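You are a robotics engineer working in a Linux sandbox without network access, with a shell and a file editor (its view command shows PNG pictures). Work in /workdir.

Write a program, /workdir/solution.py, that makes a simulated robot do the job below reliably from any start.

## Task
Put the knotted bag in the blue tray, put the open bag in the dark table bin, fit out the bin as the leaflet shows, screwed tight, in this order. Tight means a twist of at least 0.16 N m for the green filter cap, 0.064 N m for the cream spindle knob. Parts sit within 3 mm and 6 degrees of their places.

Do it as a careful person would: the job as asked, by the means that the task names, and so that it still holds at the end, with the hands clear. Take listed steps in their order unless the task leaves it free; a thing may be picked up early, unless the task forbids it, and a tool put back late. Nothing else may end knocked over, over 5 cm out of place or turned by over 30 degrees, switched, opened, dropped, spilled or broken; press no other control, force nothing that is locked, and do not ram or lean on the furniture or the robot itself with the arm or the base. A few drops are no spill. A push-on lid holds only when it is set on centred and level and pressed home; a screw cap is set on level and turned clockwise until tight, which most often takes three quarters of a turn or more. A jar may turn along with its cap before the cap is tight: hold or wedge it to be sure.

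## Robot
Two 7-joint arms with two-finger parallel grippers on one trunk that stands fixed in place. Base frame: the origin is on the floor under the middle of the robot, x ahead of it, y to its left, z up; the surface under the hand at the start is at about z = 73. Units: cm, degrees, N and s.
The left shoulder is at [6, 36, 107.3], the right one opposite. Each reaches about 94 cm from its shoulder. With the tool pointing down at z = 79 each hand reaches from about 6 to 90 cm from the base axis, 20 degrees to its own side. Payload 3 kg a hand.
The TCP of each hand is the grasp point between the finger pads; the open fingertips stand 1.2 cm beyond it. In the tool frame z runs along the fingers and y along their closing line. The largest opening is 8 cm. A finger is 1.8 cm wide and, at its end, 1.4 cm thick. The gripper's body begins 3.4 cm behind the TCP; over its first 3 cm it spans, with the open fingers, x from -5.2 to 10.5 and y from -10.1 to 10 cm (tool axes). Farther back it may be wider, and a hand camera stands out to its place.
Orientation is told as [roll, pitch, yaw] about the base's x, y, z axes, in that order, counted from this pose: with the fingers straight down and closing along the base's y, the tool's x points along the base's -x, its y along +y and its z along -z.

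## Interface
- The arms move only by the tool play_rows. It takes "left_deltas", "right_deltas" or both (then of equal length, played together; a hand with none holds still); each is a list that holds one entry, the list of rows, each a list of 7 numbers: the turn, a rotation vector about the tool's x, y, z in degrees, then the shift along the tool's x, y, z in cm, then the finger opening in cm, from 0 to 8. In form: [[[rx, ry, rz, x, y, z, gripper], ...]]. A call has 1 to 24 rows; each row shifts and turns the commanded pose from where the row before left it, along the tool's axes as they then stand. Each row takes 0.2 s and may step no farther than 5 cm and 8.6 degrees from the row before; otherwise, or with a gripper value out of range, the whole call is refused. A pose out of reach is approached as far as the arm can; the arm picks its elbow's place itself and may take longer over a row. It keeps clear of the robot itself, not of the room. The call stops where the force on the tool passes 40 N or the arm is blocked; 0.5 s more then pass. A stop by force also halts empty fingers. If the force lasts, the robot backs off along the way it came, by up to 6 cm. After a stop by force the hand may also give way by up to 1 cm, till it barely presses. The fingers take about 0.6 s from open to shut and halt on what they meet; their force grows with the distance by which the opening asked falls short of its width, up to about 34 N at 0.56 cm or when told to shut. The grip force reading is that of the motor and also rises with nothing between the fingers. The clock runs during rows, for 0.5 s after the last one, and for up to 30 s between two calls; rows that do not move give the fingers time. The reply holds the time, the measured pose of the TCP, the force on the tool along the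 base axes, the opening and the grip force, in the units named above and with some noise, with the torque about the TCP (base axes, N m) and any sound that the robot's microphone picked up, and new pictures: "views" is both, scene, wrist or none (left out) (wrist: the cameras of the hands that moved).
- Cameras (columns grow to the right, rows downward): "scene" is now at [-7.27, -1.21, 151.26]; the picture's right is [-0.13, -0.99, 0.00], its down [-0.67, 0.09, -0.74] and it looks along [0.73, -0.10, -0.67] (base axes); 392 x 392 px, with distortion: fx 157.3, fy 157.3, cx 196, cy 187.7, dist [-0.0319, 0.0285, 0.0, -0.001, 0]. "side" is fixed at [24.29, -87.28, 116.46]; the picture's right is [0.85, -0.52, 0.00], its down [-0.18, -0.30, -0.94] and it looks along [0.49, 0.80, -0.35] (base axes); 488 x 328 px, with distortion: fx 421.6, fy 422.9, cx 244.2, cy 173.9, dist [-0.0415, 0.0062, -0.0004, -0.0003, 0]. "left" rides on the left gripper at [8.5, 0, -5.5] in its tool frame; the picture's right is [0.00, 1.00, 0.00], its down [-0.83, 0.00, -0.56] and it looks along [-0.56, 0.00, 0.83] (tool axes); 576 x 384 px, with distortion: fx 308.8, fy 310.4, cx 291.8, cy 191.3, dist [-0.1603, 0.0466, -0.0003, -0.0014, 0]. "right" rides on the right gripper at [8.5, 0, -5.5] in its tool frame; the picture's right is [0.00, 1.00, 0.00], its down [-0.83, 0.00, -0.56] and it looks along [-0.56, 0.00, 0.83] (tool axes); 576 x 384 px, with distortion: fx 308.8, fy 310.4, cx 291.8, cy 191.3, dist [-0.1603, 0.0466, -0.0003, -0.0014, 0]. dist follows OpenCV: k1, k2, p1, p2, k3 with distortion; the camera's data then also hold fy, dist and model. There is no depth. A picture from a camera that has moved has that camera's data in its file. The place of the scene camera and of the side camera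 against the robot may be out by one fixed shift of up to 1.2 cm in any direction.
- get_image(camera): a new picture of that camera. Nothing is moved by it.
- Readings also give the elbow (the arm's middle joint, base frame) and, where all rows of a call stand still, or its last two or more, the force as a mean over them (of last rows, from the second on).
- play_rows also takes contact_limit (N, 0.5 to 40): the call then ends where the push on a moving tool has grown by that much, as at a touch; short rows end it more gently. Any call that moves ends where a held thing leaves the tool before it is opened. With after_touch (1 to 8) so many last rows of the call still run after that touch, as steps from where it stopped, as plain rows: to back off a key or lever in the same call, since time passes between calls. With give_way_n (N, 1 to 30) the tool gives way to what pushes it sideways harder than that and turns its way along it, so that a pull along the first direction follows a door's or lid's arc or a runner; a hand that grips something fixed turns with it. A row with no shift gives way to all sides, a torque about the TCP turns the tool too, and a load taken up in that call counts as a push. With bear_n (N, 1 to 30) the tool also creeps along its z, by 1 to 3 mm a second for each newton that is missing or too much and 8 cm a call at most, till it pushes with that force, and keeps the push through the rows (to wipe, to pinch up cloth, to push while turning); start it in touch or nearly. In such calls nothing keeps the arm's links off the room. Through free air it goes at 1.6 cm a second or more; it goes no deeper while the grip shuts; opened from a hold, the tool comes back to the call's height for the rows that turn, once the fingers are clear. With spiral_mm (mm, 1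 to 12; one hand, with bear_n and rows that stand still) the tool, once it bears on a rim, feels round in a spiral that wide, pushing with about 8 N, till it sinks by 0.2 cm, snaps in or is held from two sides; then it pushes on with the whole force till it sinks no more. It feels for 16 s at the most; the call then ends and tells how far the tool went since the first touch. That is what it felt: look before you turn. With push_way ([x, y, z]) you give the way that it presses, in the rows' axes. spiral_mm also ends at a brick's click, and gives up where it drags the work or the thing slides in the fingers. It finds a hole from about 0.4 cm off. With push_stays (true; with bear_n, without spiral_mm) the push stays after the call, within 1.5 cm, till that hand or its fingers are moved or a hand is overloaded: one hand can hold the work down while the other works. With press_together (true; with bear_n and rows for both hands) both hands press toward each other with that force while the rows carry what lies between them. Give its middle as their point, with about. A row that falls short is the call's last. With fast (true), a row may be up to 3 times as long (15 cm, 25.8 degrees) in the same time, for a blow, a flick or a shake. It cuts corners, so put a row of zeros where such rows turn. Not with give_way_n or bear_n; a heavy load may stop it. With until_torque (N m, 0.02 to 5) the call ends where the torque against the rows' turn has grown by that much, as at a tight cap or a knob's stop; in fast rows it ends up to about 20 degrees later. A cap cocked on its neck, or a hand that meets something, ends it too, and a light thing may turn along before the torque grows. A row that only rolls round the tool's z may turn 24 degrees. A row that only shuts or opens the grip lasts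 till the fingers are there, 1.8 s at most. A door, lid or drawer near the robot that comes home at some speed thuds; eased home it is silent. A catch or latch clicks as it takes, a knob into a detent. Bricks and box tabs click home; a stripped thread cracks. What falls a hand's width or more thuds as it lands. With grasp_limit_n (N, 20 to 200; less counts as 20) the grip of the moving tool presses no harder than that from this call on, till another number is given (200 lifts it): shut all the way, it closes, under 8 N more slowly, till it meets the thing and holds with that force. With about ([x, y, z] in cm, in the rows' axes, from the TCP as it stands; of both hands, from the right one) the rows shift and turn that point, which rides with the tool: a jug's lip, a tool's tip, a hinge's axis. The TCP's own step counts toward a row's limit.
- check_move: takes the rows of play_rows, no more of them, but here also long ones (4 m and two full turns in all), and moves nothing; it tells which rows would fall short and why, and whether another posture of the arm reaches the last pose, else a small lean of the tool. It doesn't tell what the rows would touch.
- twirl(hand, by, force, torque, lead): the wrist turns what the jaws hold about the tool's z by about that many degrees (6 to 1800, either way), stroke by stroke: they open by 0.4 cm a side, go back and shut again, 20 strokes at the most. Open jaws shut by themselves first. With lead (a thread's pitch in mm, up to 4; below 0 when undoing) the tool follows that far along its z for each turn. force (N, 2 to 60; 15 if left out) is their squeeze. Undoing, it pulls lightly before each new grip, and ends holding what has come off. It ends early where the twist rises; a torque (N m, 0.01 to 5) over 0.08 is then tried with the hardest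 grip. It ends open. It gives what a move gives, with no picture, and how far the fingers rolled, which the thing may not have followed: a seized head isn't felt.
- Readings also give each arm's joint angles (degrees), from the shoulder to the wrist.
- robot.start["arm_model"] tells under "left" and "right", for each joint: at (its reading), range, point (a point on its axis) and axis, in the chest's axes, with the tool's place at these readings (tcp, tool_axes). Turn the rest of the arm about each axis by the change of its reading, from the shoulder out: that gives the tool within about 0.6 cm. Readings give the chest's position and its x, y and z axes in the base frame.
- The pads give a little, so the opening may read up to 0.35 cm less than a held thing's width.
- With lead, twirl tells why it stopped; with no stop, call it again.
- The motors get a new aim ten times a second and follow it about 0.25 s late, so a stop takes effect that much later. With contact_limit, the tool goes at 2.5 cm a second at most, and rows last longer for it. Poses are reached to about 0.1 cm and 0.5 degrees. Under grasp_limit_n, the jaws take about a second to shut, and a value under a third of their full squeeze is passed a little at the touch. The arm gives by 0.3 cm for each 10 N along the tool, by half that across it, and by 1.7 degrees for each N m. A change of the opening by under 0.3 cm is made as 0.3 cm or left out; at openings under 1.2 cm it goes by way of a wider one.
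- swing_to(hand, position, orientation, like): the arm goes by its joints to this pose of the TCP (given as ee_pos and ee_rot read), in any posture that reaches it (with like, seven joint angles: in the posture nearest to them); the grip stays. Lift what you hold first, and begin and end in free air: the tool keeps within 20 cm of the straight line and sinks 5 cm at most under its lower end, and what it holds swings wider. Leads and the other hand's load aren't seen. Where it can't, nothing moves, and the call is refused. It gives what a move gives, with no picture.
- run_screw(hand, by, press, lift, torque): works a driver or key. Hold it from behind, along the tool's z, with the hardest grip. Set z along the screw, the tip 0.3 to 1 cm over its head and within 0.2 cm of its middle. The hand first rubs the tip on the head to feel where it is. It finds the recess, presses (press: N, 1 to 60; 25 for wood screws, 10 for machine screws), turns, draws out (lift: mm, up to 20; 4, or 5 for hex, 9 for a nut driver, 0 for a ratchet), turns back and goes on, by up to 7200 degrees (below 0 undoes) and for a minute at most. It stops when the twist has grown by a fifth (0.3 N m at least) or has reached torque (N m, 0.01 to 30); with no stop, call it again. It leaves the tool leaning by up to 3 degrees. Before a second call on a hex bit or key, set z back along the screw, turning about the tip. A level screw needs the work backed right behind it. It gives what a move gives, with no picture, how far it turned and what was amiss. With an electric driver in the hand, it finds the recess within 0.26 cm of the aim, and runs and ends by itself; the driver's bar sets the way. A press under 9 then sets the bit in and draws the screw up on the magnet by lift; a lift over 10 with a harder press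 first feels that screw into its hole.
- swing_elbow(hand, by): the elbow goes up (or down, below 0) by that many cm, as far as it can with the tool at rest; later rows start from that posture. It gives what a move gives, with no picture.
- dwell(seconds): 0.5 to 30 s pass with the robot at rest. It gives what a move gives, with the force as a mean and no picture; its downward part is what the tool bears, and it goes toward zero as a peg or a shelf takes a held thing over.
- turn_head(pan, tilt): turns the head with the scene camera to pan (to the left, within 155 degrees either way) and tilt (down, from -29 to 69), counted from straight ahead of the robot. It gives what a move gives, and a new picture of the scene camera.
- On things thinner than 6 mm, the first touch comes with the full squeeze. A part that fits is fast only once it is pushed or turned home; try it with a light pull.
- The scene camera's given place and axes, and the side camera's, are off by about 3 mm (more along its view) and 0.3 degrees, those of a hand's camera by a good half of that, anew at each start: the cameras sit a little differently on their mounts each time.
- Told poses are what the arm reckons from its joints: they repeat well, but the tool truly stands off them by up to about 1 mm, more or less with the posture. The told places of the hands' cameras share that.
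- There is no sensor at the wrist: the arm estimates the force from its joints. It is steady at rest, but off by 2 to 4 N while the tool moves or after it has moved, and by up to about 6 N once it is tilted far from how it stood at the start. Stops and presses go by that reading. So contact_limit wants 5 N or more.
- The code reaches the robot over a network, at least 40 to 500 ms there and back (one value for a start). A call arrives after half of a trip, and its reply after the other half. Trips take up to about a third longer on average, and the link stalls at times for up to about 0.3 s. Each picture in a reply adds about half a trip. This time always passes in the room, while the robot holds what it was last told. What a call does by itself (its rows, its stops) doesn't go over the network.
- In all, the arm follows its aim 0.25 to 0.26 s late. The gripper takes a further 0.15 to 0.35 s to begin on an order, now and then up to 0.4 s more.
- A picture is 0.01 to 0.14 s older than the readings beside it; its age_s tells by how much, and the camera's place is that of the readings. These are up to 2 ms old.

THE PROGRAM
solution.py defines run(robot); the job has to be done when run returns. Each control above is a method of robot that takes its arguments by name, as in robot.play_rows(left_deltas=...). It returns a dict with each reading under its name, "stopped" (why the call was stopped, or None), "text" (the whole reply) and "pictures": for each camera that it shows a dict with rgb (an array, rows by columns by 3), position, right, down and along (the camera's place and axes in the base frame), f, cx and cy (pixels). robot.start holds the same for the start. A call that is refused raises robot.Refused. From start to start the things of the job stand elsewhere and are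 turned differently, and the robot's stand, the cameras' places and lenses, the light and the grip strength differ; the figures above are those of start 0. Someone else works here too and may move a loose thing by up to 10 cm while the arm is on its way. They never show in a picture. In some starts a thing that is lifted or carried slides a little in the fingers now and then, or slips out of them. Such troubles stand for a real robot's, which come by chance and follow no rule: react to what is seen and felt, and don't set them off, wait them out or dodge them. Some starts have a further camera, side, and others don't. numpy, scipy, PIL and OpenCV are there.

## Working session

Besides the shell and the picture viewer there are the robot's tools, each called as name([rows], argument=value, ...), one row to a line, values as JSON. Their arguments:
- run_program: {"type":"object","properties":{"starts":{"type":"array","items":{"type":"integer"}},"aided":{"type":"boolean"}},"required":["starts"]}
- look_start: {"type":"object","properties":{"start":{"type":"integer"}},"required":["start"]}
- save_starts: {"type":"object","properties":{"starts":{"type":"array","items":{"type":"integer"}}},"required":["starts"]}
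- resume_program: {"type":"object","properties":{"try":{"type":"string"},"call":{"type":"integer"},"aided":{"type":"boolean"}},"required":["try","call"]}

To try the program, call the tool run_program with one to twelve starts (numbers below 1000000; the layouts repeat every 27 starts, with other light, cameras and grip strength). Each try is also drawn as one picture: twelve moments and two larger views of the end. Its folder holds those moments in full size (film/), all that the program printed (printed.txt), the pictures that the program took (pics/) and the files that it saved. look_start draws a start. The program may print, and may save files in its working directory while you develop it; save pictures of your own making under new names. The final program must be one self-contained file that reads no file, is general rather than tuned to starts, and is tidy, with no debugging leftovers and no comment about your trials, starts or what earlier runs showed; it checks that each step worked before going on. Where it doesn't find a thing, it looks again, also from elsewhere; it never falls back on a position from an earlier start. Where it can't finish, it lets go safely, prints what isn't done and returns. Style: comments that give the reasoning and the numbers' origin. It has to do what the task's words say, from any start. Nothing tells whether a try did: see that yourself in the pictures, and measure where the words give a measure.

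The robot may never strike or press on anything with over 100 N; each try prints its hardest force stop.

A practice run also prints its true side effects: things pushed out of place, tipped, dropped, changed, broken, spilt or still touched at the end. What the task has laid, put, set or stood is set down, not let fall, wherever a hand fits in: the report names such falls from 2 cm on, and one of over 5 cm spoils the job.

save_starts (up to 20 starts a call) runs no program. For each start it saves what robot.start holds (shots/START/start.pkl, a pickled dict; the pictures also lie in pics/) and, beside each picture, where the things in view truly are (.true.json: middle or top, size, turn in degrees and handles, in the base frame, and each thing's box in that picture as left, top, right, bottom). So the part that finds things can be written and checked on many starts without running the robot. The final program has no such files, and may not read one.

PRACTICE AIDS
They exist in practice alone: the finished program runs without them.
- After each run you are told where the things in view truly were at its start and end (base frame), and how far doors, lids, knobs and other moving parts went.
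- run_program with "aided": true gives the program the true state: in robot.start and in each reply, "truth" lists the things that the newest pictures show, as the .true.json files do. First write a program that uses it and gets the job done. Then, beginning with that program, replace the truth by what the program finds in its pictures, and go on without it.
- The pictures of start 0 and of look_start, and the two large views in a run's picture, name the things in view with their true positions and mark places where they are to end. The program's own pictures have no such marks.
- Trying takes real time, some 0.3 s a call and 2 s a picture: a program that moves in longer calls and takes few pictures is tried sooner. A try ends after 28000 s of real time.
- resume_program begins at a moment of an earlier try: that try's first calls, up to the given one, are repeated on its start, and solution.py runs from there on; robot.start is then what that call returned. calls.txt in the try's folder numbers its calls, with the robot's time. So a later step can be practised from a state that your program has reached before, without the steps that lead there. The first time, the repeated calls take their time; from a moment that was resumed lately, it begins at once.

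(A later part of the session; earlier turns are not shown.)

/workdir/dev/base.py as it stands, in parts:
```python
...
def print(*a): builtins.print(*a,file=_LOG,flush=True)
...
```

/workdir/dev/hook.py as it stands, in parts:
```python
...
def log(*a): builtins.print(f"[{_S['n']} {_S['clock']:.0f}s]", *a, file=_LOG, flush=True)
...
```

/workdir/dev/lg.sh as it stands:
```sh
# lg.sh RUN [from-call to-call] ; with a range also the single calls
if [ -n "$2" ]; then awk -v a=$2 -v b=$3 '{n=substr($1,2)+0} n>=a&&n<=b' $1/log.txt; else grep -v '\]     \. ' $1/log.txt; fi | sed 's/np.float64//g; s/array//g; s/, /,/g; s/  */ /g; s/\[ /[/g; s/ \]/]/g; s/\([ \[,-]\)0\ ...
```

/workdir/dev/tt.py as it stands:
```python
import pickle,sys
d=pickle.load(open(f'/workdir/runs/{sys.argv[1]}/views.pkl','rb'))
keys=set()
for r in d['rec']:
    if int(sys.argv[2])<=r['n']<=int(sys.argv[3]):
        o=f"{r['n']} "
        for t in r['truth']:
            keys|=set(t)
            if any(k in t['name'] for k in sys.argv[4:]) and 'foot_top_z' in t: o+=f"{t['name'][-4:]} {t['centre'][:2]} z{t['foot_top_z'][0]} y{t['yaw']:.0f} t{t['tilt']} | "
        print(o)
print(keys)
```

```bash
cd /workdir; for s in 5 26 3 10 13 22; do echo == $s; sh dev/lg.sh runs/020_start$s | grep 'SLIDE\|TROUBLE\|feels [3-9]\|feels [0-9][0-9]\|HOOK' | cut -c1-120; done; sh dev/lg.sh runs/020_start9 11 15 | grep -v '\] \.' | cut -c1-130 | head -8
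```

```text
== 5
[80 186s] SLIDE lid [.43 -.02 .12] pitch -30.0 tilt 2 at [80. 6.3 96.3] Fz -1.5
[115 253s] inserted filter off [.14 -.06 .29] feels 4
[121 264s] TROUBLE the scent bottle is no longer where it was
[180 376s] inserted filter cap off [-.05 -.1 .09] feels 10
[607 1184s] TROUBLE the jaws closed to 2.3 cm on the spindle knob
[630 1258s] TROUBLE the right hand does not get to its place
[654 1335s] TROUBLE the right hand does not get to its place
[742 1519s] inserted spindle knob off [-.12 -.07 -.01] feels 6
[859 1808s] TROUBLE the right hand met something on its way down
[891 1898s] TROUBLE no grip on the brush is free and in reach
[921 1986s] TROUBLE the brush is not to be seen
== 26
[65 137s] TROUBLE the rim ring does not show in its place
[625 1120s] TROUBLE the spindle knob left the fingers
== 3
== 10
[204 445s] SLIDE spindle knob [-.12 -.22 .03] pitch 30.1 tilt 0 at [69.5 -10.7 93.7] Fz .5
[210 452s] TROUBLE the right hand does not get to its place
[628 1263s] TROUBLE the scent bottle is no longer where it was
[645 1315s] TROUBLE the scent bottle is no longer where it was
[668 1379s] SLIDE brush [11.79 -6.09 14.05] pitch .4 tilt 97 at [65.3 -38.4 75.7] Fz -1.1
[668 1379s] TROUBLE the brush left the fingers
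[712 1508s] TROUBLE the brush is not to be seen
[745 1607s] TROUBLE the brush is not to be seen
== 13
[597 1380s] TROUBLE the scent bottle does not show in its place
== 22
[95 204s] SLIDE filter [.12 .09 .23] pitch -15.1 tilt 0 at [73.2 3.5 92.9] Fz 1.1
[13 38s] fit bin 1 merit -.03 edges .64 [78.07 -1.47 73.9] d [.08 .14 .] axis [. . 1.] yaw -.3 ERR [-.03 .03 .] yaw -90.0 tilt 0
[13 38s] fit bin 1 merit -.22 edges .34 [77.2 -.95 73.9] d [2.2 .05 .] axis [. . 1.] yaw 3.3 ERR [-.9 .55 .] yaw -90.0 tilt 0
[13 38s] fit bin 1 merit -.50 edges .18 [76.15 -18.09 73.9] d [-1.85 1.91 .] axis [. . 1.] yaw -70.1 ERR [-1.95 -16.59 .] yaw -90.
[13 38s] fit bin 1 merit -.37 edges .23 [79.37 -.67 73.9] d [-1.63 -.67 .] axis [. . 1.] yaw 36.2 ERR [1.27 .83 .] yaw -90.0 tilt 
[13 38s] search bin False ((0.11802896065085186),) 1.0s
[15 43s] fit bin 1 merit -.33 edges .72 [78.05 -1.48 73.9] d [-.01 -.01 .] axis [. . 1.] yaw -.1 ERR [-.05 .02 .] yaw -90.0 tilt 0
[15 43s] fit bin 1 merit -.15 edges .33 [71.71 -.73 73.9] d [-1.29 .27 .] axis [. . 1.] yaw -2.0 ERR [-6.39 .77 .] yaw -90.0 tilt 
[15 43s] fit bin 1 merit -.37 edges .31 [77.76 -1.41 73.9] d [1.76 -.41 .] axis [. . 1.] yaw 1.7 ERR [-.34 .09 .] yaw -90.0 tilt 0
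```

```bash
cd /workdir; python dev/tt.py 020_start26 10 70 'table bin' 'rim ring' | cut -c1-110; sh dev/lg.sh runs/020_start26 50 66 | cut -c1-150; python dev/tt.py 020_start10 100 700 'bottle' | awk '{k=$0; sub(/^[0-9]+ /,"",k); if(k!=p && k!="") print; if(k!="")p=k}' | head
```

```text
10 ring [88.8, 44.3] z72.7 y-171 t8 |  bin [78.1, 3.0] z73.9 y-90 t0 | 
13 ring [88.8, 44.3] z72.7 y-171 t8 |  bin [78.1, 3.0] z73.9 y-90 t0 | 
15 ring [88.8, 44.3] z72.7 y-171 t8 |  bin [78.1, 3.0] z73.9 y-90 t0 | 
23 ring [88.8, 44.3] z72.7 y-171 t8 |  bin [78.1, 3.0] z73.9 y-90 t0 | 
25 ring [88.8, 44.3] z72.7 y-171 t8 |  bin [78.1, 3.0] z73.9 y-90 t0 | 
30 ring [88.8, 44.3] z72.7 y-171 t8 |  bin [78.1, 3.0] z73.9 y-90 t0 | 
32 ring [88.8, 44.3] z72.7 y-171 t8 |  bin [78.1, 3.0] z73.9 y-90 t0 | 
34 ring [88.8, 44.3] z72.7 y-171 t8 |  bin [78.1, 3.0] z73.9 y-90 t0 | 
38 ring [88.8, 44.3] z72.7 y-171 t8 |  bin [78.1, 3.0] z73.9 y-90 t0 | 
40 ring [88.8, 44.3] z72.7 y-171 t8 |  bin [78.1, 3.0] z73.9 y-90 t0 | 
46 ring [88.8, 44.3] z72.7 y-171 t8 |  bin [78.1, 3.0] z73.9 y-90 t0 | 
48 ring [88.8, 44.3] z72.7 y-171 t8 |  bin [78.1, 3.0] z73.9 y-90 t0 | 
50 ring [88.8, 44.3] z72.7 y-171 t8 |  bin [78.1, 3.0] z73.9 y-90 t0 | 
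54 ring [78.2, 8.2] z92.6 y-173 t4 |  bin [78.1, 3.0] z73.9 y-90 t0 | 
56 ring [78.2, 8.4] z89.7 y-174 t0 |  bin [78.1, 3.0] z73.9 y-90 t0 | 
65 ring [78.1, 8.4] z87.7 y-174 t0 |  bin [78.1, 3.0] z73.9 y-90 t0 | 
70 ring [78.1, 8.4] z87.7 y-174 t0 |  bin [78.1, 3.0] z73.9 y-90 t0 | 
{'top_z', 'centre', 'yaw', 'size', 'foot_top_z', 'top', 'tilt', 'name', 'corners'}
[50 111s] . l 1 [82.54 44.97 78.21] [-.2 8.1 79.9] F [.8 . 1.1] T [.03,-.05,-.05] w 4.41 views=wrist
[50 111s] fit rim ring 1 merit .04 edges .36 [88.8 44.31 74.01] d [.18 .61 .05] axis [-.01 .06 1.] yaw .0 ERR [. .01 1.31] yaw -171.0 tilt 8
[50 111s] fit rim ring 1 merit -.25 edges .27 [88.82 44.54 73.9] d [-.18 .54 .] axis [. . 1.] yaw .0 ERR [.02 .24 1.2] yaw -171.0 tilt 8
[50 111s] fit rim ring 1 merit -.49 edges .19 [92.36 53.85 73.9] d [1.36 1.85 .] axis [. . 1.] yaw .0 ERR [3.56 9.55 1.2] yaw -171.0 tilt 8
[50 111s] fit rim ring 1 merit -.55 edges .23 [78.78 50.12 73.9] d [-1.22 -.88 .] axis [. . 1.] yaw .0 ERR [-10.02 5.82 1.2] yaw -171.0 tilt 8
[50 111s] search rim ring False ((0.190909090909091),) .2s
[50 111s] fit rim ring 2 merit .23 edges .43 [88.87 44.19 74.07] d [.07 -.12 .06] axis [-.03 .08 1.] yaw .0 ERR [.07 -.11 1.37] yaw -171.0 tilt 8
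[51 113s] . l 6 [82.7 45.45 75.57] [-2.8 9.5 79.5] F [.2 . 1.4] T [.03,-.16,.11] w 4.41 contact=8.0
[52 115s] . l 1 [82.72 45.4 75.51] [-2.8 9.5 79.5] F [.3 .2 1.3] T [.0,-.11,.07] w 1.29 grasp_l=200
[52 115s] sight_seat
[53 120s] . l 24 [72.08 9.48 95.21] [.1 5.1 80.3] F [.8 .7 .8] T [.03,-.2,-.01] w 1.29
[54 121s] . l 1 [72.06 9.45 95.19] [.1 5.1 80.3] F [.6 .4 .9] T [.07,-.28,.08] w 1.29 views=wrist
[54 121s] held rim ring d [.29 .01 .21] tilt 4.1 TRUE d [.14 -.04 .85] 4
[54 121s] fit bin 1 merit .39 edges .64 [78.13 8.38 73.86] d [.05 -.05 -.07] axis [. . 1.] yaw -.2 ERR [.03 -.12 -.04] yaw -90.0 tilt 0
[55 124s] . l 8 [72.07 9.66 91.53] [-.4 .9 79.7] F [-.7 .9 .4] T [-.06,-.23,-.01] w 1.29 contact=8.0
[56 125s] . l 1 [72.06 9.63 91.57] [-.4 1. 79.7] F [-.6 .9 .4] T [-.07,-.24,-.03] w 1.29 views=wrist
[56 125s] held rim ring d [. . -.02] tilt .0 TRUE d [-.04 -.02 -.03] 0
[56 125s] fit bin 2 merit .40 edges .63 [78.08 8.39 73.92] d [-.04 .02 .05] axis [. . 1.] yaw -.2 ERR [-.02 -.11 .02] yaw -90.0 tilt 0
[57 126s] . l 1 [71.94 9.62 90.83] [.1 1.1 80.2] F [-.7 .6 1.1] T [.06,-.26,.12] w 1.29
[58 127s] . l 1 [72.02 9.62 90.7] [-.4 1. 80.1] F [-.8 .8 .3] T [-.07,-.29,-.13] w 1.29
[59 128s] . l 1 [71.94 9.62 90.8] [-.3 1. 79.7] F [-.8 .8 .5] T [.02,-.25,-.07] w 1.29
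[60 130s] . l 8 [72. 9.63 89.5] [-.5 .9 79.8] F [-.7 .5 1.9] T [-.07,-.22,-.02] w 1.29 contact=6.0 TOUCH
[61 132s] . l 6 [72.03 9.64 89.5] [-.3 1. 79.9] F [-1.1 1. 3.9] T [-.11,-.32,-.04] w 1.29 contact=22.0 TOUCH
[61 132s] inserted rim ring off [.06 -. -.11] feels 2
[61 132s] leave 
[62 133s] . l 1 [72. 9.6 89.46] [-.3 1. 79.9] F [-.4 .3 1.2] T [-.16,-.37,.15] w 2.28 grasp_l=200
[63 135s] . l 4 [71.99 9.6 93.44] [-.2 .9 79.9] F [. -.1 -.4] T [.05,-.03,.05] w 2.28
[64 136s] . l 2 [72. 9.59 97.47] [-.2 1.1 79.9] F [.2 .6 .3] T [.0,-.16,.12] w 7.94
[65 137s] . l 1 [71.99 9.6 97.45] [-.2 1.1 79.9] F [.2 .6 .2] T [.0,-.16,.11] w 7.94 views=wrist
[65 137s] fit bin 1 merit .32 edges .52 [78.13 9.01 73.92] d [.04 .62 .] axis [. . 1.] yaw -.2 ERR [.03 .51 .02] yaw -90.0 tilt 0
[65 137s] fit rim ring 1 merit .53 edges .71 [78.09 8.28 87.77] d [-.04 -.73 .05] axis [. . 1.] yaw .0 ERR [-.01 -.12 .07] yaw -174.0 tilt 0
[65 137s] TROUBLE the rim ring does not show in its place
[65 137s] recover rim ring
[65 137s] leave 
[66 139s] . l 1 [71.99 9.6 97.45] [-.2 1.1 79.9] F [.2 .5 .3] T [.0,-.16,.11] w 7.94 grasp_l=200
104 ttle [72.7, -36.4] z73.9 y22 t0 | 
626 ttle [72.8, -36.4] z73.9 y22 t0 | 
673 ttle [76.9, -40.8] z73.4 y43 t90 | 
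{'foot_top_z', 'size', 'yaw', 'name', 'top_z', 'centre', 'tilt', 'corners', 'top'}
```

```bash
cd /workdir; cat > dev/ch.sh <<'E'
# ch.sh RUN name: when the truth of a thing changed
python dev/tt.py $1 0 99999 "$2" | grep -v '^{' | awk '{k=$0; sub(/^[0-9]+ /,"",k); if(k!=p && k!="") printf "%s", $0; if(k!="")p=k}'; echo
E
sh dev/ch.sh 020_start26 'table bin';  sh dev/ch.sh 020_start5 'table bin'; sh dev/ch.sh 020_start22 'table bin'; sh dev/lg.sh runs/020_start26 | grep 'STEP\| grip ' | cut -c1-110 | tail -16
```

```text
2  bin [78.1, 3.0] z73.9 y-90 t0 | 193  bin [78.3, 3.0] z73.9 y-90 t0 | 630  bin [78.2, 1.9] z73.9 y-91 t0 | 793  bin [78.1, 1.7] z73.9 y-92 t0 | 827  bin [78.2, 1.7] z73.9 y-92 t0 | 
2  bin [78.1, 3.0] z73.9 y-90 t0 | 224  bin [78.2, 3.0] z73.9 y-90 t0 | 612  bin [78.0, 1.9] z73.9 y-91 t0 | 850  bin [78.0, 1.7] z73.9 y-92 t0 | 
2  bin [73.1, -2.0] z73.9 y-90 t0 | 153  bin [73.2, -2.0] z73.9 y-90 t0 | 405  bin [73.3, -2.0] z73.9 y-91 t0 | 566  bin [73.3, -2.0] z73.9 y-92 t0 | 
[125 264s] STEP filter cap
[125 264s] grip filter cap ('right',.9,7.800000000000001,([75.,-20., .]),-20,65.0) .4s
[193 401s] STEP bag roll
[193 401s] grip bag roll ('right',.68,6.300000000000001,([60.,-30., .]),-30,70.0) .2s
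[211 440s] STEP bag roll
[211 440s] grip bag roll ('right',.46,6.300000000000001,([-45.,-30., -.]),-30,75.0) .4s
[232 484s] STEP spindle knob
[232 484s] grip spindle knob ('right',2.25,5.6,([85.,-30., .]),-30,85.0) .2s
[640 1173s] STEP spindle knob
[640 1173s] grip spindle knob ('right',1.92,5.6,([80.,-40., .]),-40,90.0) .2s
[668 1214s] STEP spindle knob
[668 1214s] grip spindle knob ('right',.74,5.6,([95.,-25., .]),-25,110.0) .6s
[793 1506s] STEP brush
[793 1506s] grip brush ('right',.06,5.7,([55., ., .]),0,65.0) 1.1s
[810 1539s] STEP scent bottle
[810 1539s] grip scent bottle ('right',.1,4.9,([60.,-10., .]),-10,60.0) .9s
```

```bash
cd /workdir; sh dev/lg.sh runs/020_start26 248 260 | cut -c1-130;  sh dev/lg.sh runs/020_start26 400 404 | cut -c1-130; sh dev/lg.sh runs/020_start26 560 626 | grep 'torques\|^\[56[0-4]\|^\[62' | cut -c1-130; sh dev/lg.sh runs/020_start10 196 210 | cut -c1-150 | grep -v ' fit '
```

```text
[248 518s] . r 6 [81.59 -1.67 84.25] [-.4 -30.2 85.2] F [-.2 .4 2.7] T [.11,.36,-.07] w 2.7 contact=12.0 TOUCH
[248 518s] inserted spindle knob off [.03 . .1] feels 2
[248 518s] screw spindle knob
[249 519s] . r 2 [81.54 -1.68 84.18] [-.4 -30.2 85.2] F [. . .5] T [.34,.35,.05] w 3.72
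[250 521s] . r 1 [81.58 -1.71 84.22] [.2 -30.2 84.9] F [-1.9 -.5 1.3] T [.24,.13,-.03] w 2.74 grasp_l=20
[251 523s] . r 6 [81.58 -1.7 84.21] [. -30.6 65.] F [-2.3 -1.1 6.6] T [.33,.6,-.02] w 2.74 bear_n=7.0
[252 524s] . r 1 [81.58 -1.7 84.21] [. -30.6 65.] F [1.3 .4 .8] T [.37,.5,-.01] w 2.74
[253 525s] . r 4 [81.61 -1.79 84.22] [. -29.8 84.8] F [-1.3 -.5 1.1] T [.1,.29,-.04] w 3.72
[254 527s] . r 1 [81.6 -1.77 84.22] [-.1 -29.8 84.8] F [-2.5 -.4 .5] T [.19,.13,-.1] w 2.58 grasp_l=20
[255 529s] . r 6 [81.58 -1.76 84.21] [.1 -29.9 65.] F [-4.6 -2.8 6.4] T [.24,.31,.02] w 2.58 bear_n=7.0
[256 530s] . r 1 [81.58 -1.75 84.21] [.1 -29.9 65.] F [-.5 -.8 2.3] T [.28,.25,.02] w 2.58
[257 532s] . r 4 [81.61 -1.78 84.16] [-.2 -29.6 85.] F [.7 .7 2.2] T [-.14,.46,.0] w 3.69
[258 533s] . r 1 [81.6 -1.76 84.13] [-.1 -29.6 84.8] F [.2 .6 1.3] T [-.06,.4,.07] w 2.74 grasp_l=20
[259 535s] . r 6 [81.59 -1.75 84.12] [.3 -29.9 64.6] F [-3.3 -.3 6.6] T [.06,.33,-.13] w 2.74 bear_n=7.0
[260 536s] . r 1 [81.59 -1.75 84.12] [.3 -29.8 64.7] F [-.1 1. 2.2] T [.07,.27,-.15] w 2.74
[400 761s] . r 1 [81.56 -1.76 83.96] [. -29.6 85.] F [-.8 1.2 -.7] T [-.01,.06,-.09] w 2.58 grasp_l=20
[401 762s] . r 3 [81.6 -1.77 83.95] [.1 -29.9 64.9] F [.5 .7 1.1] T [.23,.34,-.15] w 2.58
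[402 764s] . r 4 [81.53 -1.71 83.94] [-.2 -29.7 85.2] F [-2.5 -.3 1.3] T [.03,.0,-.31] w 3.69
[403 766s] . r 1 [81.54 -1.71 83.93] [-.2 -29.7 85.1] F [-2.3 .5 .5] T [.1,.05,-.26] w 2.74 grasp_l=20
[404 767s] . r 3 [81.6 -1.75 83.94] [. -29.8 64.7] F [.1 .4 .2] T [.27,.21,-.16] w 2.74
[560 1029s] . r 3 [81.6 -1.68 83.67] [-.3 -29.7 65.] F [2. .1 .7] T [.32,.09,-.21] w 2.58
[561 1031s] . r 4 [81.55 -1.69 83.66] [.4 -29.9 85.3] F [-.3 -1.4 .8] T [.13,.38,-.28] w 3.69
[562 1032s] . r 1 [81.49 -1.67 83.71] [.5 -29.9 85.2] F [-1.4 -1.6 .9] T [.39,.29,-.4] w 2.74 grasp_l=20
[563 1033s] . r 3 [81.65 -1.72 83.72] [.2 -30.2 65.1] F [5. 1.6 .4] T [.08,.26,-.06] w 2.74
[564 1036s] . r 4 [81.51 -1.81 83.62] [.3 -29.8 85.1] F [-.7 .9 1.2] T [.05,.31,-.3] w 3.72
[585 1067s] torques spindle knob 2160.0 [(-.27),(-.03),(0.14),(-.11),(-.37),(-.06)]
[593 1077s] torques spindle knob 2160.0 [(-.02),(-.03),(-.17),(-.22),(-.21),(-.27)]
[603 1090s] torques spindle knob 2200.0 [(-.09),(-.15),(-.17),(-.31),(-.01),(-.05)]
[611 1100s] torques spindle knob 2200.0 [(0.04),(-.03),(-.15),(-.23),(-.29),(-.21)]
[620 1112s] . r 1 [81.46 -1.74 83.58] [.4 -29.7 68.] F [-.8 -.8 -1.3] T [.51,.05,-.06] w 3.72
[621 1113s] . r 1 [81.44 -1.77 83.56] [.5 -29.7 64.8] F [1.5 -.2 1.] T [.4,.43,-.18] w 3.72
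[621 1113s] torques spindle knob 2240.0 [(-.14),(-.09),(-.17),(-.16),(-.06),(-.18)]
[622 1115s] . r 4 [81.65 -1.76 83.62] [-.2 -29.7 84.9] F [-1.3 .3 .] T [.22,.23,-.04] w 3.72
[623 1116s] . r 1 [81.6 -1.64 83.67] [-.1 -29.7 84.7] F [-4. .9 1.5] T [.3,.06,-.23] w 2.51 grasp_l=20
[624 1118s] . r 1 [81.67 -1.62 83.68] [. -29.8 81.8] F [2.3 2.5 -.1] T [.26,.33,-.15] w 2.47
[625 1120s] . r 1 [81.71 -1.6 83.72] [.1 -29.9 78.1] F [.9 7.1 .] T [.08,.22,-.2] w 2.39
[625 1120s] TROUBLE the spindle knob left the fingers
[625 1120s] recover spindle knob
[625 1120s] leave 
[626 1122s] . r 1 [81.73 -1.5 83.78] [-.1 -30. 78.2] F [.2 .1 -.3] T [.28,.13,.0] w 3.38 grasp_l=200
[196 422s] . r 2 [69.81 -6.53 89.16] [.3 -35.5 84.5] F [1.5 -1.1 -.7] T [.09,.08,.26] w 8.0
[197 423s] . r 1 [69.8 -6.53 89.15] [.3 -35.5 84.5] F [1.5 -1. -.7] T [.1,.07,.24] w 8.0 views=wrist
[197 423s] STEP spindle knob
[197 423s] grip spindle knob ('right',1.1,5.6,([165., 30., .]),30,-55.0) .5s
[198 429s] . r 22 [62.32 -14.8 87.02] [.1 30.2 165.3] F [-.6 -1.4 -1.] T [.0,-.19,.2] w 8.0
[199 430s] . r 1 [62.31 -14.83 86.99] [.1 30.2 165.3] F [-.4 -1.4 -1.3] T [.01,-.17,.2] w 8.0 views=wrist
[200 435s] . r 18 [62.52 -14.77 78.11] [.2 30.2 165.3] F [-.2 -2.1 .] T [.16,-.07,.26] w 5.59 contact=8.0
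[201 436s] . r 1 [62.52 -14.73 78.1] [.1 30.1 165.3] F [-.3 -2.1 -.1] T [.15,-.09,.25] w 5.59 views=wrist
[202 438s] . r 6 [62.45 -14.69 75.53] [.2 30.1 164.8] F [.4 -2. -.5] T [.06,-.13,.21] w 5.59 contact=8.0
[203 440s] . r 1 [62.45 -14.67 75.56] [-.2 30. 164.6] F [.8 -2.1 -.8] T [.06,-.16,.1] w 2.71 grasp_l=200
[203 440s] sight_seat
[204 445s] SLIDE spindle knob [-.12 -.22 .03] pitch 30.1 tilt 0 at [69.5 -10.7 93.7] Fz .5
[204 445s] . r 24 [69.41 -10.64 94.45] [.1 30.1 55.1] F [-.3 -.2 .5] T [.14,-.07,.09] w 2.71
[205 447s] . r 18 [70.23 -10.12 94.49] [-.1 29.9 40.7] F [1.2 .4 .1] T [.09,.04,-.02] w 2.71 right hand out of reach,approached as far as the arm can:
[206 448s] . r 13 [70.21 -10.17 94.4] [-.2 29.8 39.3] F [1.7 .3 -.5] T [.15,.13,-.04] w 2.71 right hand out of reach,approached as far as the arm can:
[207 449s] . r 13 [70.11 -10.15 94.27] [-.2 29.8 38.3] F [1.2 1.2 -.3] T [.05,.11,-.03] w 2.71 right hand out of reach,approached as far as the arm ca
[208 450s] . r 13 [70.13 -10.16 94.22] [-.2 29.7 37.5] F [1.1 1.3 -.2] T [-.02,.08,-.02] w 2.71 right hand out of reach,approached as far as the arm c
[209 451s] . r 13 [70.1 -10.19 94.15] [-.2 29.7 36.] F [1.1 .9 .1] T [.03,.14,.08] w 2.71 right hand out of reach,approached as far as the arm can: ro
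[210 452s] . r 13 [70.07 -10.18 94.12] [-.3 29.7 35.1] F [1.3 .4 -.4] T [.04,.22,.03] w 2.71 right hand out of reach,approached as far as the arm can:
[210 452s] TROUBLE the right hand does not get to its place
[210 452s] recover spindle knob
[210 452s] set_aside
```

```bash
cd /workdir; cat > dev/tw.py <<'E'
import re,sys,numpy as np
for f in sys.argv[1:]:
    L=[(l.split('torques')[1].split()[1],float(l.split('torques')[1].split()[2]),np.array(re.findall(r'float64\((.*?)\)',l),float)) for l in open(f+'/log.txt') if 'torques' in l and 'File' not in l]
    print(f[-8:],*[f"{a[0]}{a[1]:.0f}:{np.mean(np.sort(b[2])[-3:]-np.sort(a[2])[-3:]):.2f}/{np.mean(b[2][2:]-a[2][2:]):.2f}" for a,b in zip(L[::2],L[1::2])])
E
python dev/tw.py runs/020_start{5,26,3,10,13,22}; grep -h ' grip spindle' runs/020_start{5,3,10,13,22}/log.txt | sed 's/  */ /g' | cut -c1-110; sh dev/lg.sh runs/020_start5 850 892 | grep -v '\] \.\| [468] merit' | cut -c1-190; sh dev/lg.sh runs/020_start5 857 859 | grep '\] \.' | cut -c1-130
```

```text
0_start5 cap540:0.32/0.33 knob2155:0.23/0.25 knob2175:0.22/0.15
_start26 cap560:0.33/0.33 knob2160:-0.09/-0.12 knob2200:0.00/-0.08 knob2240:-0.01/-0.01 knob2265:-0.23/-0.16
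0_start3 cap540:0.26/0.36 cap705:0.30/0.29 knob2160:0.20/0.21 knob2160:0.26/0.26
_start10 cap560:0.35/0.30 knob2150:0.02/-0.02 knob2230:0.14/0.18 knob2310:0.18/0.14 knob2160:0.22/0.17
_start13 cap560:0.50/0.36 knob2145:0.24/0.14 knob2160:0.28/0.33
_start22 cap560:0.40/0.43 knob2145:0.10/0.08 knob2230:0.13/0.09 knob2315:0.11/0.10 knob2400:0.19/0.10 knob2160:0.16/0.08 knob2250:0.24/0.20
[263 561s] grip spindle knob ('right', -0.17, 5.0, array([90., 20., 0.]), None, None) 1.7s
[274 591s] grip spindle knob ('right', 2.27, 5.6, array([ 85., -30., 0.]), -30, 85.0) 0.2s
[623 1248s] grip spindle knob ('right', 1.94, 5.6, array([ 80., -40., 0.]), -40, 90.0) 0.2s
[647 1326s] grip spindle knob ('right', 1.94, 5.6, array([ 80., -40., 0.]), -40, 90.0) 0.3s
[670 1388s] grip spindle knob ('right', 1.92, 5.6, array([ 80., -40., 0.]), -40, 90.0) 0.2s
[704 1445s] grip spindle knob ('right', 0.72, 5.6, array([ 90., -25., 0.]), -25, 110.0) 0.7s
[708 1457s] grip spindle knob ('right', 0.72, 5.6, array([ 90., -25., 0.]), -25, 110.0) 0.7s
[211 457s] grip spindle knob ('right', 1.06, 5.6, array([100., -25., 0.]), -25, 115.0) 0.5s
[394 832s] grip spindle knob ('right', 0.85, 5.6, array([125., -25., 0.]), -25, 110.0) 0.7s
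[197 423s] grip spindle knob ('right', 1.1, 5.6, array([165., 30., 0.]), 30, -55.0) 0.5s
[228 504s] grip spindle knob ('right', 0.94, 5.6, array([35., 25., -0.]), 25, -50.0) 0.6s
[428 881s] grip spindle knob ('right', 1.24, 5.6, array([40., 25., 0.]), 25, -70.0) 0.7s
[196 467s] grip spindle knob ('right', 0.91, 5.6, array([125., -25., 0.]), -25, 125.0) 0.5s
[352 843s] grip spindle knob ('right', 1.45, 5.6, array([40., 25., 0.]), 25, -70.0) 0.7s
[197 409s] grip spindle knob ('right', 0.91, 5.6, array([125., -25., 0.]), -25, 125.0) 0.5s
[405 816s] grip spindle knob ('right', 0.87, 5.6, array([105., -25., 0.]), -25, 110.0) 0.6s
[850 1786s] fit bin 1 merit .36 edges .82 [78.23 7.2 73.83] d [.18 -.12 .] axis [. . 1.] yaw -1.7 ERR [.04 . -.07] yaw -92.0 tilt 0
[850 1786s] fit spindle knob 1 merit .75 edges .81 [74.56 -2.9 81.9] d [-.07 -. .04] axis [. . 1.] yaw .0 ERR [-.04 -. .] yaw 8.0 tilt 0
[850 1786s] STEP brush
[850 1786s] grip brush ('right',.04,5.7,([80., ., .]),0,80.0) 1.2s
[852 1791s] fit brush 1 merit .58 edges .81 [74.23 -34.41 73.91] d [.02 .17 .01] axis [. . 1.] yaw .0 ERR [.03 -.01 .01] yaw -71.0 tilt 0
[854 1795s] fit brush 1 merit .45 edges .74 [74.24 -34.42 73.88] d [.01 -.02 -.03] axis [. . 1.] yaw .0 ERR [.04 -.02 -.02] yaw -71.0 tilt 0
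[854 1795s] fit brush 2 merit .53 edges .78 [74.24 -34.4 73.87] d [-. .02 -.01] axis [. . 1.] yaw .0 ERR [.04 -. -.03] yaw -71.0 tilt 0
[856 1800s] sight_seat
[858 1806s] held brush d [.04 -. -.07] tilt .0 TRUE d [-.02 -.05 -.07] 0
[858 1806s] fit bin 1 merit .75 edges .88 [78.24 7.19 73.89] d [.01 -.01 .06] axis [. . 1.] yaw -1.9 ERR [.05 -.01 -.01] yaw -92.0 tilt 0
[859 1808s] TROUBLE the right hand met something on its way down
[859 1808s] recover brush
[859 1808s] set_aside
[860 1809s] held brush d [.02 -. .01] tilt .0 TRUE d [-.07 -.04 -.03] 0
[862 1818s] leave 
[864 1821s] survey
[872 1834s] hunt brush
[872 1834s] make_out brush 4 ((0.17),([60.81,51.06,75.06]),([.12,-.99,-.02])) ((0.13),([60.85,-30.8 , 75.11]),([.39,-.92,-.05])) 14.3s ERR [-2.19 85.06 1.16] yaw -141.0 tilt 0
[877 1860s] make_out brush 2 [62.95 -33.98 77.76] ((-.06),([66.07,-34.37, 75.42]),([-.88,-.46,-.09])) ((-.06),([57.29,-33.89, 75.05]),([1. ,-.06, .])) 2.5s ERR [3.07 -.37 1.52] yaw -141.0 ti
[881 1873s] fit brush 2 merit -.85 edges .21 [74.65 -8.23 75.38] d [.31 .1 -.11] axis [. . 1.] yaw .0 ERR [11.65 25.77 1.48] yaw -141.0 tilt 0
[887 1889s] make_out brush 2 [61.27 47.23 74.97] ((-.16),([62.95,41.88,74.92]),([.01,1. ,.02])) ((-.18),([65.62,44.36,74.74]),([-.84, .55, .03])) 2.6s ERR [-.05 75.88 1.02] yaw -141.0 tilt 0
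[891 1898s] make_out brush 2 [92.94 44.99 75.8] ((0.13),([92.69,43.6 ,75.52]),([.01,1. ,.05])) ((0.04),([96.58,42.66,75.88]),([-.21, .98,-.])) 3.0s ERR [29.69 77.6 1.62] yaw -141.0 tilt 0
[891 1898s] STEP brush
[891 1898s] grip brush None .2s
[891 1898s] TROUBLE no grip on the brush is free and in reach
[891 1898s] recover brush
[891 1898s] leave 
[857 1805s] . r 21 [74.73 -6.24 88.12] [-.1 . 80.3] F [1. .9 .8] T [-.15,.1,.03] w 2.82
[858 1806s] . r 1 [74.73 -6.24 88.1] [-.1 . 80.3] F [.9 1.2 .8] T [-.21,.05,.0] w 2.82 views=wrist
[859 1808s] . r 9 [74.71 -6.35 87.94] [-.2 . 80.3] F [2.1 .7 1.6] T [-.21,.23,.02] w 2.82 contact=8.0 TOUCH
```

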